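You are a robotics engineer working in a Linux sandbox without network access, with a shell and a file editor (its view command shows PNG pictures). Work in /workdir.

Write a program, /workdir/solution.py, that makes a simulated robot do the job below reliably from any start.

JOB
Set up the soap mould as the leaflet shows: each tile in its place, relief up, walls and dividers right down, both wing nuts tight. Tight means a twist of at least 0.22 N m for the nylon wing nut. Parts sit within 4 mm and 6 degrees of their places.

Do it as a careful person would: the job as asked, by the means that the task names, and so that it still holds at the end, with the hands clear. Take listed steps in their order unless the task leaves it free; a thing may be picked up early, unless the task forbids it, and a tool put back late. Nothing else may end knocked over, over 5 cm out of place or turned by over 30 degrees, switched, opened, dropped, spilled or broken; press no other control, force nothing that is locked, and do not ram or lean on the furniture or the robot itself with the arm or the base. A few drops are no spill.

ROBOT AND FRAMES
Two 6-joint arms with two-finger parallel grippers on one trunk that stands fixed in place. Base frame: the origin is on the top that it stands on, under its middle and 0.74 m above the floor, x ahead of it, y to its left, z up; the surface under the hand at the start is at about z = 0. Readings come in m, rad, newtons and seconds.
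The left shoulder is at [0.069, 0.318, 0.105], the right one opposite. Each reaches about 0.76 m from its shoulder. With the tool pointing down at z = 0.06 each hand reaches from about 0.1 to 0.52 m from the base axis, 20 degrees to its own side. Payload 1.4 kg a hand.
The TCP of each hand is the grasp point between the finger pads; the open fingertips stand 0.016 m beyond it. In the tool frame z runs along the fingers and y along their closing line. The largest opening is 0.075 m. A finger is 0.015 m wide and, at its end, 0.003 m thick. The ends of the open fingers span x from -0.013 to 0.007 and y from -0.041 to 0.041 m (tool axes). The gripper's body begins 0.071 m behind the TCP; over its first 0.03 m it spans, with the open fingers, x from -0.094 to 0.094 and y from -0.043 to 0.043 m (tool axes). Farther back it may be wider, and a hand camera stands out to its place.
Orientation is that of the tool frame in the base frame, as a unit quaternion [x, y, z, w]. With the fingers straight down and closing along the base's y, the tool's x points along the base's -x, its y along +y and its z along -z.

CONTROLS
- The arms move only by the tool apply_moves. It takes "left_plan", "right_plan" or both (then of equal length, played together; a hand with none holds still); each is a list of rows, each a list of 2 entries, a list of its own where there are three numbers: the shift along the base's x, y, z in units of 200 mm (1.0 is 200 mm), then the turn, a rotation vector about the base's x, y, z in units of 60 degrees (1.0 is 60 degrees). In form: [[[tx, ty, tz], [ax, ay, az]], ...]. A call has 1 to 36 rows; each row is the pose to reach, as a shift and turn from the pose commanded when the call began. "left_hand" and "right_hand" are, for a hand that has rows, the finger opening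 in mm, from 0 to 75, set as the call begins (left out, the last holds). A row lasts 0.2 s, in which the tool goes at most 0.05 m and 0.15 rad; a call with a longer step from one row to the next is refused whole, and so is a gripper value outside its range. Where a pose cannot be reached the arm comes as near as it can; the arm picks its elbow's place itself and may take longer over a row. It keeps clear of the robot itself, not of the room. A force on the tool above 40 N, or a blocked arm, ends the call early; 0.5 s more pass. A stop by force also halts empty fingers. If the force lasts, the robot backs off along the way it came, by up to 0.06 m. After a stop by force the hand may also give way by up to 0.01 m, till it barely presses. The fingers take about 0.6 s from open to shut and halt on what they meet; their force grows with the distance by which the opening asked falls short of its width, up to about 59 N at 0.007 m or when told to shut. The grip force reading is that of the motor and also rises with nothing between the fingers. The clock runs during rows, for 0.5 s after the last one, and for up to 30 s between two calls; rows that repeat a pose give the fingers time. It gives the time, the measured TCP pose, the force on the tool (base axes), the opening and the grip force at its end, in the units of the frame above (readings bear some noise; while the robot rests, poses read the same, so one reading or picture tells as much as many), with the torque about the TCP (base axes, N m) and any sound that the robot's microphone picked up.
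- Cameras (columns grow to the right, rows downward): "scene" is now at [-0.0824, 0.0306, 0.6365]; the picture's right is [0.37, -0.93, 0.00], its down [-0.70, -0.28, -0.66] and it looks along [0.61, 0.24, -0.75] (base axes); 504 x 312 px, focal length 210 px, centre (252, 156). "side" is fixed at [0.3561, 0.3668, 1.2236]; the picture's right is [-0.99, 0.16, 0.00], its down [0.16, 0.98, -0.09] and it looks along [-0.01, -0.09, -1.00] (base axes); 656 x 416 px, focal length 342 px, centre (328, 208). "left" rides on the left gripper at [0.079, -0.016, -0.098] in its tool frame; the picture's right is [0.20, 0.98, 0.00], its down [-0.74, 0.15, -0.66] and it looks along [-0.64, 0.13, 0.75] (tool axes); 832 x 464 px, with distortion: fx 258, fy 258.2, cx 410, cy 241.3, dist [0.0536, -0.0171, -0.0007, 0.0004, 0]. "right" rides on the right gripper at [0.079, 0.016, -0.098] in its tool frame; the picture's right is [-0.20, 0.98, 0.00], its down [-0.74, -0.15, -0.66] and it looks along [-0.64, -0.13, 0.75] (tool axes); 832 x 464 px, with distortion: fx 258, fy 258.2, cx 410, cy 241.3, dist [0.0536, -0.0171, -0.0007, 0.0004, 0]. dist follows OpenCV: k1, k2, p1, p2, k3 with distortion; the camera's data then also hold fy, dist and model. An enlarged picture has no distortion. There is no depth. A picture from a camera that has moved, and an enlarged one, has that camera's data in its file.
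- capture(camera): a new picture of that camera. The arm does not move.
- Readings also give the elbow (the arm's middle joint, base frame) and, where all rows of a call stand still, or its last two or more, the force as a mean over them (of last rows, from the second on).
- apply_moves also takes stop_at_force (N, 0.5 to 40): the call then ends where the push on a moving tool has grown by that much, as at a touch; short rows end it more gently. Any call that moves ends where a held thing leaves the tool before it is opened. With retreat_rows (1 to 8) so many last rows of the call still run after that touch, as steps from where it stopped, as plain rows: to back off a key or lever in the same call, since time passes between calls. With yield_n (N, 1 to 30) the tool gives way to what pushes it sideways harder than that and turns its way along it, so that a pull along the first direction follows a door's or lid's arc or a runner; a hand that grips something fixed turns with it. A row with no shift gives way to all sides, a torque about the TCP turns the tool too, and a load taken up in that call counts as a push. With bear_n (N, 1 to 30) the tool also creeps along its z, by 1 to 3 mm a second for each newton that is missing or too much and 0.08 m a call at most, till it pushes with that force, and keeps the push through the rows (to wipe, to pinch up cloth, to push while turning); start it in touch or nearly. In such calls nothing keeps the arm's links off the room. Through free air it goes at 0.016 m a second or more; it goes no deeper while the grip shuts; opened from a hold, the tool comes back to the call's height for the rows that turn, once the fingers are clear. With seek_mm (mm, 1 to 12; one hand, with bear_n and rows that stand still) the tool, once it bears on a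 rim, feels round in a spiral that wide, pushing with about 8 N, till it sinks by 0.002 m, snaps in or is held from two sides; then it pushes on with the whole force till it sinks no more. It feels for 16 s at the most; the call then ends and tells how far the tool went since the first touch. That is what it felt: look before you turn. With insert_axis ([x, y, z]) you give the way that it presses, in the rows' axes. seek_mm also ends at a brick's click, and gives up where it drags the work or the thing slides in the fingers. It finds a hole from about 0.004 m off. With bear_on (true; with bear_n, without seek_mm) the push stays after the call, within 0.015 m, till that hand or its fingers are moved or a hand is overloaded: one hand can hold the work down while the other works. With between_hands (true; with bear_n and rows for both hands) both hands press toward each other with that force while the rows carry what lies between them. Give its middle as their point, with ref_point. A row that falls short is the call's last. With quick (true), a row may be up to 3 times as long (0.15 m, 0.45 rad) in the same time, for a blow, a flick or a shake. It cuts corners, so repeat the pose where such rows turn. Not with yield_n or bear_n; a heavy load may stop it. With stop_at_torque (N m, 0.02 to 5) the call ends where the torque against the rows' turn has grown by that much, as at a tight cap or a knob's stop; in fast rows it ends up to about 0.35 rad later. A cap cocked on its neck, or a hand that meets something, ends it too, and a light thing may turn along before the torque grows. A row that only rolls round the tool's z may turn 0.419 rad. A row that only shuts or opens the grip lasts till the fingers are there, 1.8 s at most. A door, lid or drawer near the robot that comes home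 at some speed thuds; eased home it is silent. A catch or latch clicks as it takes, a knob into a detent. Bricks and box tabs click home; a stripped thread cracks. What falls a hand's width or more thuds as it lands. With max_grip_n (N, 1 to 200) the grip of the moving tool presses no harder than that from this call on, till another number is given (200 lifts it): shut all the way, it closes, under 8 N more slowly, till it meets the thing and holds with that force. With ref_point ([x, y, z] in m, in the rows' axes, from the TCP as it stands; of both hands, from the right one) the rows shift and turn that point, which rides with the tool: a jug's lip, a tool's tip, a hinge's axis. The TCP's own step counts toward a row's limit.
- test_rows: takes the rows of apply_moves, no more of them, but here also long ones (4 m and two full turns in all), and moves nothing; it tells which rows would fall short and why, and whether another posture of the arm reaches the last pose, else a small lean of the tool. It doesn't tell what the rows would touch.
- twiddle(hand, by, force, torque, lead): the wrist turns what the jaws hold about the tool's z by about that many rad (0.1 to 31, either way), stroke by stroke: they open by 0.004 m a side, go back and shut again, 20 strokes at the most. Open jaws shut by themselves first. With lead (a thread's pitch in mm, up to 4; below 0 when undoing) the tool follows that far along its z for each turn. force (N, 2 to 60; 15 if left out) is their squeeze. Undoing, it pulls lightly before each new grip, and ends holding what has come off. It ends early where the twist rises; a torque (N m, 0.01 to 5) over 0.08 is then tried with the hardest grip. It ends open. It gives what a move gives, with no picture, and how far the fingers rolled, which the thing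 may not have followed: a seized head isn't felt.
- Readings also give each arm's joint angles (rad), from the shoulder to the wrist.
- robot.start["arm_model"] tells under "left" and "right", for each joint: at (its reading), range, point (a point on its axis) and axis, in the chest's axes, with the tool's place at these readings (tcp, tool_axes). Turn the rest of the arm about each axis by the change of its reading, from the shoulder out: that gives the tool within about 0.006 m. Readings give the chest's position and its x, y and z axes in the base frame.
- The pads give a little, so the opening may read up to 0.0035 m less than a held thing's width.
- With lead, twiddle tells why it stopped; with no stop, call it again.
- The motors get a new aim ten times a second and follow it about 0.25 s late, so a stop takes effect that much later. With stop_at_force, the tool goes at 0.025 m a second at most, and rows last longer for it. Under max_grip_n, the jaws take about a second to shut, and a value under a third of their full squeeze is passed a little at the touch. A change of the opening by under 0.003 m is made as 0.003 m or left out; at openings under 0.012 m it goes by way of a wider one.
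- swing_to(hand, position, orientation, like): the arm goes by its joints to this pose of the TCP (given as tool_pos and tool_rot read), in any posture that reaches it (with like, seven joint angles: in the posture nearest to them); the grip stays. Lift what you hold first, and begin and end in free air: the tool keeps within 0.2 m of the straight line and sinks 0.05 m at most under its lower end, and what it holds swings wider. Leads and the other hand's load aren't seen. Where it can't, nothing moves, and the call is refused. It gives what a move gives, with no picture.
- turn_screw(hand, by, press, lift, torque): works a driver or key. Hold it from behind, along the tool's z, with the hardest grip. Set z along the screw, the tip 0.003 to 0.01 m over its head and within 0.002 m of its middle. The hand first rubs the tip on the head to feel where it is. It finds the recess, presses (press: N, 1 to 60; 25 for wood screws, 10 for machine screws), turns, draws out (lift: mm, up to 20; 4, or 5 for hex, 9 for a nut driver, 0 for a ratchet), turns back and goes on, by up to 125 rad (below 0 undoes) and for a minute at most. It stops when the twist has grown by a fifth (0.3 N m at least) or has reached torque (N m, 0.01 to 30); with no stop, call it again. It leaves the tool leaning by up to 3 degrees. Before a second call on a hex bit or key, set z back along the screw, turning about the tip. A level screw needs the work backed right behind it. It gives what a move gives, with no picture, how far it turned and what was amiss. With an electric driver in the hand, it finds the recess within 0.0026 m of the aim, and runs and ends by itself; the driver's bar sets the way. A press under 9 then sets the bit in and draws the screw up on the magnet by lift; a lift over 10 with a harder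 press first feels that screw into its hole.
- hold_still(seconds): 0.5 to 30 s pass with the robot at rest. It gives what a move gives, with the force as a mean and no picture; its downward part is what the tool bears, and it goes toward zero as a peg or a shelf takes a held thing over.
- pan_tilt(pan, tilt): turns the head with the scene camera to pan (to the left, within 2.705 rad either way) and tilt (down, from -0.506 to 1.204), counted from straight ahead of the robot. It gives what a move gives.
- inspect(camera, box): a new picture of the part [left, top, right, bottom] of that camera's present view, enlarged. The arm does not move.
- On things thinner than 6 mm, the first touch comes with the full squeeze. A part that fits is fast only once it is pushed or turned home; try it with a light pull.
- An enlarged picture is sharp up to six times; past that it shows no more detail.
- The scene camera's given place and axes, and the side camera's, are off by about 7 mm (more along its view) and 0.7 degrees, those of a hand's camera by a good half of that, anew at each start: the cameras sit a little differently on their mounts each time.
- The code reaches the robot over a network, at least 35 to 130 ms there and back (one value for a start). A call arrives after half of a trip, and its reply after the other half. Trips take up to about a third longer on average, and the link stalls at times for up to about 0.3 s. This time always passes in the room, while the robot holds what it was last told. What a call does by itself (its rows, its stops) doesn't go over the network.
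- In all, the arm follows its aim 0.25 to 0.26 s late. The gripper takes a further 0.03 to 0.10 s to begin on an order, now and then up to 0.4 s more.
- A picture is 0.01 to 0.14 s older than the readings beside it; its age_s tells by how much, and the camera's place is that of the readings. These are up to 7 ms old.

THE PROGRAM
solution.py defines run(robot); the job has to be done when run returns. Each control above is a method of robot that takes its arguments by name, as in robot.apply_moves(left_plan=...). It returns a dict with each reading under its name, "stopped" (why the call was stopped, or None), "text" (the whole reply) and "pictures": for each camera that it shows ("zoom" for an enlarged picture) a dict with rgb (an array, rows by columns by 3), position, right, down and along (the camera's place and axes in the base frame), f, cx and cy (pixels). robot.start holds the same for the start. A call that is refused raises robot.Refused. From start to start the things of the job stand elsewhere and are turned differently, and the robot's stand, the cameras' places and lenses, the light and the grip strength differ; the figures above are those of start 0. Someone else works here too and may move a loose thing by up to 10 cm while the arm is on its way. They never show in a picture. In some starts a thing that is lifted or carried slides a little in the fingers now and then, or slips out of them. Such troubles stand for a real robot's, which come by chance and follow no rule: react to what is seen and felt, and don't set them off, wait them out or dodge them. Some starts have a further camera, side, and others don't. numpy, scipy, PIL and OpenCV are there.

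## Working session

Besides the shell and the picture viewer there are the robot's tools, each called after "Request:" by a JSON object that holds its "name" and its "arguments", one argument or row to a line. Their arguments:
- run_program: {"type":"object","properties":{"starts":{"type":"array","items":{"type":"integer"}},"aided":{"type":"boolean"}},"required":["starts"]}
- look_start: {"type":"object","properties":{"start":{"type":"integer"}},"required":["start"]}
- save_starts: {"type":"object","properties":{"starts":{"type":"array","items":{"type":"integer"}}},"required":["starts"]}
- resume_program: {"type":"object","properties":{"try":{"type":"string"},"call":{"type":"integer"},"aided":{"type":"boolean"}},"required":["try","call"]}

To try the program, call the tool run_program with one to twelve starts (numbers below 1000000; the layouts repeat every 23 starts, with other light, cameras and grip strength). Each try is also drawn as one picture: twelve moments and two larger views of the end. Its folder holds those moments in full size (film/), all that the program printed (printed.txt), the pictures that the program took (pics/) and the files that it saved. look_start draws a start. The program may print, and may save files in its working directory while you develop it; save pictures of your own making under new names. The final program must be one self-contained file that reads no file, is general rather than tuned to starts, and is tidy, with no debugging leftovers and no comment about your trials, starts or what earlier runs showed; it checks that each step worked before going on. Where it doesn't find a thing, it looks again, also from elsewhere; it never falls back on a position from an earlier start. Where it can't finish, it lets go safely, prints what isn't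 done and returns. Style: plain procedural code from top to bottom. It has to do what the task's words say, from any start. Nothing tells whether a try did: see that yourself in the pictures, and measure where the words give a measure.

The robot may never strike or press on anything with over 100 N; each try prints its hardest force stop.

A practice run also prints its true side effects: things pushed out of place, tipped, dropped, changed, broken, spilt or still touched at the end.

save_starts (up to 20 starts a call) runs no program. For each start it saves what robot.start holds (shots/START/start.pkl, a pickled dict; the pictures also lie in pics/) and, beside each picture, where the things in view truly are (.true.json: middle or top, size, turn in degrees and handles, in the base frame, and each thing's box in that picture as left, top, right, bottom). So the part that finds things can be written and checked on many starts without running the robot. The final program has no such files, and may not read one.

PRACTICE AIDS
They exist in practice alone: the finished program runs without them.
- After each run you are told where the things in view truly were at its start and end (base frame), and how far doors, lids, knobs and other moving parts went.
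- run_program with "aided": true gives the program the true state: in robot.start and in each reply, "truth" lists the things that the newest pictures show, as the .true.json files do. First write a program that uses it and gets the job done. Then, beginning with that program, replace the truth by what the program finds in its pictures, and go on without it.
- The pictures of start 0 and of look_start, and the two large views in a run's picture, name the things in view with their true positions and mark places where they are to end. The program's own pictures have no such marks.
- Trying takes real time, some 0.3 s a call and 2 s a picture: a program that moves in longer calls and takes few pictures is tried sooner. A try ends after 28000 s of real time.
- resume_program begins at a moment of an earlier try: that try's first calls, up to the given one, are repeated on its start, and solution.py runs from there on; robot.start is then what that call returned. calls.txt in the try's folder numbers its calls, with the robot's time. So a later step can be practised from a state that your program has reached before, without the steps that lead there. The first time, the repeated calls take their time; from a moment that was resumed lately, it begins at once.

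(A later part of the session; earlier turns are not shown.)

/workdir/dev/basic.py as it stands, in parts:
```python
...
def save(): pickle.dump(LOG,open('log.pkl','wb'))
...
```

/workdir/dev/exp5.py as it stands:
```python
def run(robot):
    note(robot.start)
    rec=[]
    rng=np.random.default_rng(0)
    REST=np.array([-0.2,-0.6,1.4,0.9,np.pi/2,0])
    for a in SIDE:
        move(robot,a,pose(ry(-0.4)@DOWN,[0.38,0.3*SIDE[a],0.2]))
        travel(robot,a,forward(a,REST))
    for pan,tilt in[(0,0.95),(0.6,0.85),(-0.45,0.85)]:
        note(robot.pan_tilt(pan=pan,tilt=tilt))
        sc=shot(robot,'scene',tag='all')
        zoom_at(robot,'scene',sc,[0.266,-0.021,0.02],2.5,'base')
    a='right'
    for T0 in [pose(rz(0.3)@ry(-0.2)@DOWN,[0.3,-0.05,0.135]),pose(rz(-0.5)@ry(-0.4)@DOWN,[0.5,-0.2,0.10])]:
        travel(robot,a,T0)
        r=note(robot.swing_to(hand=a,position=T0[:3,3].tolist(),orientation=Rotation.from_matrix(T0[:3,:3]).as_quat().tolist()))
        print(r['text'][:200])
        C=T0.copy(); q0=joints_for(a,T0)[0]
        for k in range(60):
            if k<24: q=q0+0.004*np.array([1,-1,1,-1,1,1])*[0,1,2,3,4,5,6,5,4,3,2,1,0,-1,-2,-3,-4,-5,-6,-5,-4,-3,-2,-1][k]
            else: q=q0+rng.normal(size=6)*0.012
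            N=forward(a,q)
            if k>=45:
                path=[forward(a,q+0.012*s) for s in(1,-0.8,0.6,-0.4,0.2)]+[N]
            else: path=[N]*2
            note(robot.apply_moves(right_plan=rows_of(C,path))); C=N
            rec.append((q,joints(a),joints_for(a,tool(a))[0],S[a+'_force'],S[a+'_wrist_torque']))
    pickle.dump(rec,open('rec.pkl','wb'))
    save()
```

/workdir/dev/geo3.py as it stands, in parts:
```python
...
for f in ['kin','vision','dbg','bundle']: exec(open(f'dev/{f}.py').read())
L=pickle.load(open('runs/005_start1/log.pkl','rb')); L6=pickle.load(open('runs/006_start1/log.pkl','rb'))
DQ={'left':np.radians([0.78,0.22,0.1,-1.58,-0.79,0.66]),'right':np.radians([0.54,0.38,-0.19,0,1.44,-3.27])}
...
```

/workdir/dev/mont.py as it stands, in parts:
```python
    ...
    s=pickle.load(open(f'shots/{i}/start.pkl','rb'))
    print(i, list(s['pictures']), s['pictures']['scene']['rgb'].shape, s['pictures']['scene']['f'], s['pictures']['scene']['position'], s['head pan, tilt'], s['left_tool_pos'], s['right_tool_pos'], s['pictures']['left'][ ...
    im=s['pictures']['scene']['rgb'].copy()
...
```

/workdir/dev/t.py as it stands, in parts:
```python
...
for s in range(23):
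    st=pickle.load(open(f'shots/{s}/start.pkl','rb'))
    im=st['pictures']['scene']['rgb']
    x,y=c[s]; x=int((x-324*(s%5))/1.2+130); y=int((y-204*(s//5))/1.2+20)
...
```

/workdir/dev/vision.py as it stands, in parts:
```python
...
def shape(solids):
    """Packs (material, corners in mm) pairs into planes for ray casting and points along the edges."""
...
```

View /workdir/dev/a.png

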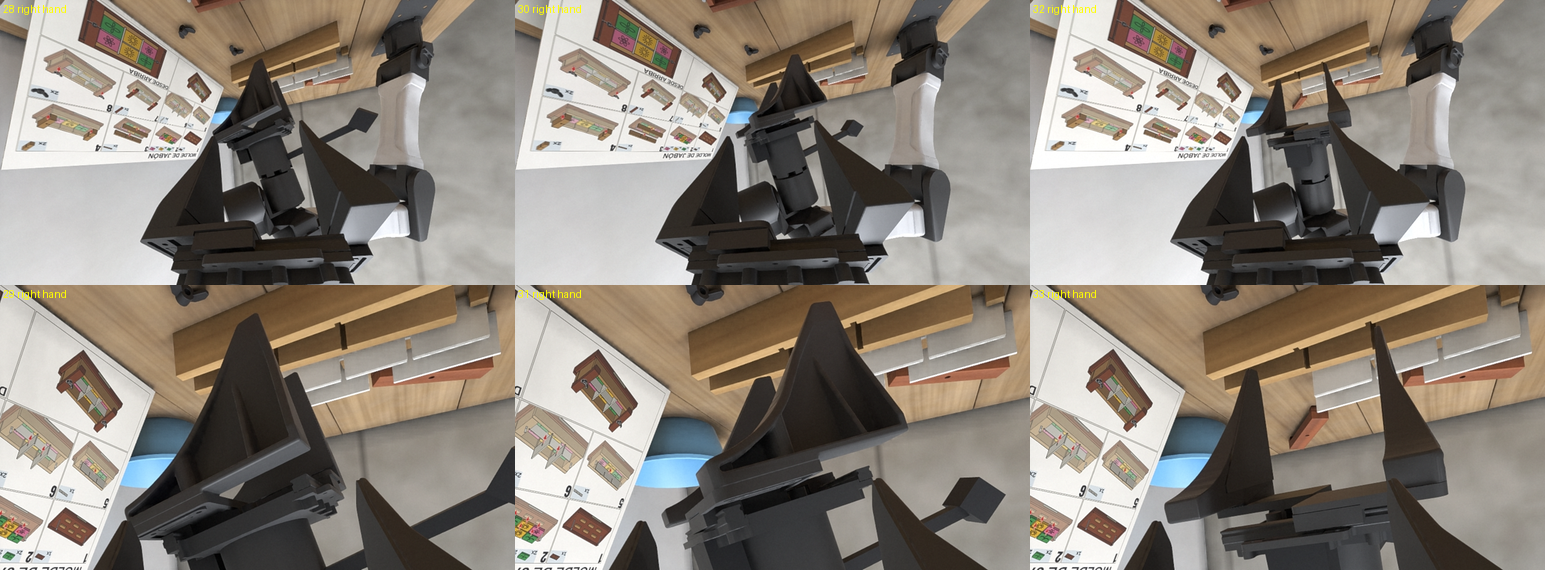

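```bash
cd /workdir; python - <<'E'
import pickle,numpy as np
L=pickle.load(open('runs/006_start1/log.pkl','rb'))
l=L[3]
print({k:v for k,v in l['S'].items() if k.startswith('left') or not k.startswith('right')})
print({k:v for k,v in l['pic'].items() if k!='rgb'})
L=pickle.load(open('runs/008_start1/log.pkl','rb'))
for l in L[:4]: print({k:v for k,v in l['pic'].items() if k!='rgb'}, l['S'].get('head pan, tilt'))
import cv2
from PIL import Image
ims=[]
for s in range(23):
    st=pickle.load(open(f'shots/{s}/start.pkl','rb'))
    if 'side' not in st['pictures']: continue
    p=st['pictures']['side']
    xs=np.arange(0.9,-0.1,-0.004); ys=np.arange(0.95,-0.85,-0.004)
    X=np.stack(np.broadcast_arrays(xs[:,None],ys[None,:],0.0),-1)-p['position']
    c=X@np.array([p['right'],p['down'],p['along']]).T
    uv=(np.array([p['cx'],p['cy']])+p['f']*c[...,:2]/c[...,2:]).astype(np.float32)
    im=cv2.remap(p['rgb'],uv,None,cv2.INTER_LINEAR); cv2.putText(im,str(s),(3,15),0,0.5,(255,255,0),1)
    for x in np.arange(0,0.81,0.2):
        for y in np.arange(-0.8,0.81,0.2): cv2.circle(im,(int((0.95-y)/0.004),int((0.9-x)/0.004)),1,(0,255,255),-1)
    ims.append(im)
h,w=ims[0].shape[:2]; n=len(ims); print(n)
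M=np.zeros((h*((n+2)//3),w*3,3),np.uint8)
for k,i in enumerate(ims): M[(k//3)*h:,(k%3)*w:][:h,:w]=i
Image.fromarray(M).save('dev/a.png')
E
```

```text
{'stopped': None, 'time': 9.0, 'left_tool_pos': [0.2586, 0.3562, 0.1655], 'left_tool_rot': [0.004, 0.991, -0.006, 0.136], 'left_force': [1.2, 1.6, 0.1], 'left_wrist_torque': [0.01, 0.04, 0.02], 'left_opening': 0.0751, 'left_finger_force': 0.0, 'left_joint angles': [-0.286, -0.312, 0.0, 1.913, 1.283, 1.484, -0.284], 'left_elbow': [0.001, 0.283, 0.356], 'chest position': [0.0, -0.0003, 0.1051], 'chest axes': [[1.0, 0.0, 0.0], [0.0, 1.0, 0.0], [0.0, 0.0, 1.0]], 'head pan, tilt': [0.037, 0.937], 'truth': [{'name': 'mould base', 'centre': [0.266, -0.021, 0.047], 'size': [0.304, 0.156, 0.094], 'yaw': 166.0, 'tilt': 0, 'foot_top_z': [0.0, 0.094]}, {'name': 'flower tile', 'centre': [0.415, -0.18, 0.007], 'size': [0.067, 0.047, 0.015], 'yaw': 0.0, 'tilt': 0, 'foot_top_z': [0.0, 0.015]}, {'name': 'sun tile', 'centre': [0.522, -0.286, 0.007], 'size': [0.067, 0.047, 0.015], 'yaw': 20.0, 'tilt': 0, 'foot_top_z': [0.0, 0.015]}, {'name': 'leaf tile', 'centre': [0.416, -0.323, 0.007], 'size': [0.067, 0.047, 0.015], 'yaw': 109.0, 'tilt': 0, 'foot_top_z': [0.0, 0.015]}, {'name': 'leaf tile', 'centre': [0.497, -0.169, 0.007], 'size': [0.067, 0.047, 0.015], 'yaw': 0.0, 'tilt': 0, 'foot_top_z': [0.0, 0.015]}, {'name': 'sun tile', 'centre': [0.259, -0.216, 0.007], 'size': [0.067, 0.047, 0.015], 'yaw': -121.0, 'tilt': 0, 'foot_top_z': [0.0, 0.015]}, {'name': 'flower tile', 'centre': [0.62, -0.212, 0.007], 'size': [0.067, 0.047, 0.015], 'yaw': 4.0, 'tilt': 0, 'foot_top_z': [0.0, 0.015]}, {'name': 'long divider', 'centre': [0.281, 0.316, 0.03], 'size': [0.223, 0.004, 0.05], 'yaw': 4.0, 'tilt': 0, 'foot_top_z': [0.005, 0.055]}, {'name': 'side wall',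 'centre': [0.344, 0.208, 0.025], 'size': [0.28, 0.014, 0.05], 'yaw': -177.0, 'tilt': 0, 'foot_top_z': [0.0, 0.05]}, {'name': 'end block', 'centre': [0.24, -0.327, 0.025], 'size': [0.03, 0.102, 0.05], 'yaw': -163.0, 'tilt': 0, 'foot_top_z': [0.0, 0.05]}, {'name': 'short divider', 'centre': [0.208, 0.359, 0.03], 'size': [0.111, 0.004, 0.05], 'yaw': 4.0, 'tilt': 0, 'foot_top_z': [0.005, 0.055]}, {'name': 'clamp cleat', 'centre': [0.215, 0.453, 0.012], 'size': [0.03, 0.156, 0.024], 'yaw': -114.0, 'tilt': 0, 'foot_top_z': [0.0, 0.024]}, {'name': 'side wall', 'centre': [0.344, 0.261, 0.025], 'size': [0.28, 0.014, 0.05], 'yaw': -1.0, 'tilt': 0, 'foot_top_z': [0.0, 0.05]}, {'name': 'end block', 'centre': [0.314, -0.414, 0.025], 'size': [0.03, 0.102, 0.05], 'yaw': -10.0, 'tilt': 0, 'foot_top_z': [0.0, 0.05]}, {'name': 'short divider', 'centre': [0.348, 0.369, 0.03], 'size': [0.111, 0.004, 0.05], 'yaw': 4.0, 'tilt': 0, 'foot_top_z': [0.005, 0.055]}, {'name': 'clamp cleat', 'centre': [0.469, 0.544, 0.012], 'size': [0.03, 0.156, 0.024], 'yaw': -34.0, 'tilt': 0, 'foot_top_z': [0.0, 0.024]}], 'arm_model': {'left': {'at': [0.0082, 0.44087, 0.0, 1.33692, 1.38457, 1.56329, 0.01082], 'range': [[-2.58309, 3.01942], [-1.53589, 2.05949], [0.0, 0.0], [0.03491, 3.05433], [-1.53589, 1.53589], [0.03491, 3.10669], [-2.05949, 2.05949]], 'point': [[0.06, 0.3, -0.0409], [0.08, 0.2998, 0.0], [0.08, 0.2998, 0.0], [0.1926, 0.2989, 0.2388], [0.4447, 0.2968, 0.2472], [0.4827, 0.2965, 0.1724], [0.4425, 0.2966, 0.1379]], 'axis': [[0.0, 0.0, -1.0], [0.0082, 1.0, 0.0], [0.0, 0.0, 0.0], [0.0082, 1.0, 0.0], [0.0082, 1.0, 0.0], [0.9998, -0.0082, -0.0206], [0.0207, 0.0073, 0.9998]], 'slides': [False, False, False, False, False, False, False], 'tcp': [0.3958, 0.2955, 0.0078], 'tool_axes': [[-0.9998, -0.0026, 0.0207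], [-0.0028, 1.0, -0.0072], [-0.0207, -0.0073, -0.9998]]}, 'right': {'at': [0.00838, 0.45972, 0.0, 1.28666, 1.42942, 1.56399, 0.01379], 'range': [[-2.58309, 3.01942], [-1.53589, 2.05949], [0.0, 0.0], [0.03491, 3.05433], [-1.53589, 1.53589], [0.03491, 3.10669], [-2.05949, 2.05949]], 'point': [[0.06, -0.3, -0.0409], [0.08, -0.2998, 0.0], [0.08, -0.2998, 0.0], [0.1971, -0.2988, 0.2366], [0.4488, -0.2967, 0.2529], [0.4858, -0.2965, 0.1776], [0.4451, -0.2966, 0.1437]], 'axis': [[0.0, 0.0, 1.0], [-0.0083, 1.0, 0.0], [0.0, 0.0, 0.0], [-0.0083, 1.0, 0.0], [-0.0083, 1.0, 0.0], [-0.9994, -0.0083, 0.0342], [-0.0343, 0.0065, -0.9994]], 'slides': [False, False, False, False, False, False, False], 'tcp': [0.3966, -0.2955, 0.0143], 'tool_axes': [[-0.9994, 0.0055, 0.0343], [0.0057, 1.0, 0.0063], [-0.0343, 0.0065, -0.9994]]}}, "left joints allow a turn about the tool's z of": [1.92, -2.618]}
{'position': array([0.1552, 0.3429, 0.2389]), 'right': array([-0.1844,  0.9808, -0.0639]), 'down': array([0.5358, 0.1548, 0.83  ]), 'along': array([ 0.824 ,  0.1189, -0.554 ]), 'f': 529.7, 'cx': 456.7, 'cy': 444.6, 'age_s': 0.035}
{'position': array([-0.0824, -0.    ,  0.6289]), 'right': array([ 1.e-04, -1.e+00,  0.e+00]), 'down': array([-8.122e-01, -1.000e-04, -5.833e-01]), 'along': array([ 5.833e-01,  1.000e-04, -8.122e-01]), 'f': 233.2, 'cx': 252.0, 'cy': 156.0, 'age_s': 0.032} [0.0, 0.948]
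{'position': array([-0.0824, -0.    ,  0.6289]), 'right': array([ 1.e-04, -1.e+00,  0.e+00]), 'down': array([-8.122e-01, -1.000e-04, -5.833e-01]), 'along': array([ 5.833e-01,  1.000e-04, -8.122e-01]), 'f': 582.1, 'cx': 235.8, 'cy': 97.3, 'age_s': 0.039} [0.0, 0.948]
{'position': array([-0.091 ,  0.0471,  0.6366]), 'right': array([ 0.5639, -0.8259,  0.    ]), 'down': array([-0.6213, -0.4242, -0.6587]), 'along': array([ 0.544 ,  0.3715, -0.7524]), 'f': 233.2, 'cx': 252.0, 'cy': 156.0, 'age_s': 0.026} [0.599, 0.852]
{'position': array([-0.091 ,  0.0471,  0.6366]), 'right': array([ 0.5639, -0.8258,  0.    ]), 'down': array([-0.6213, -0.4243, -0.6587]), 'along': array([ 0.544 ,  0.3715, -0.7524]), 'f': 584.8, 'cx': 15.0, 'cy': -39.6, 'age_s': 0.033} [0.599, 0.852]
23
```

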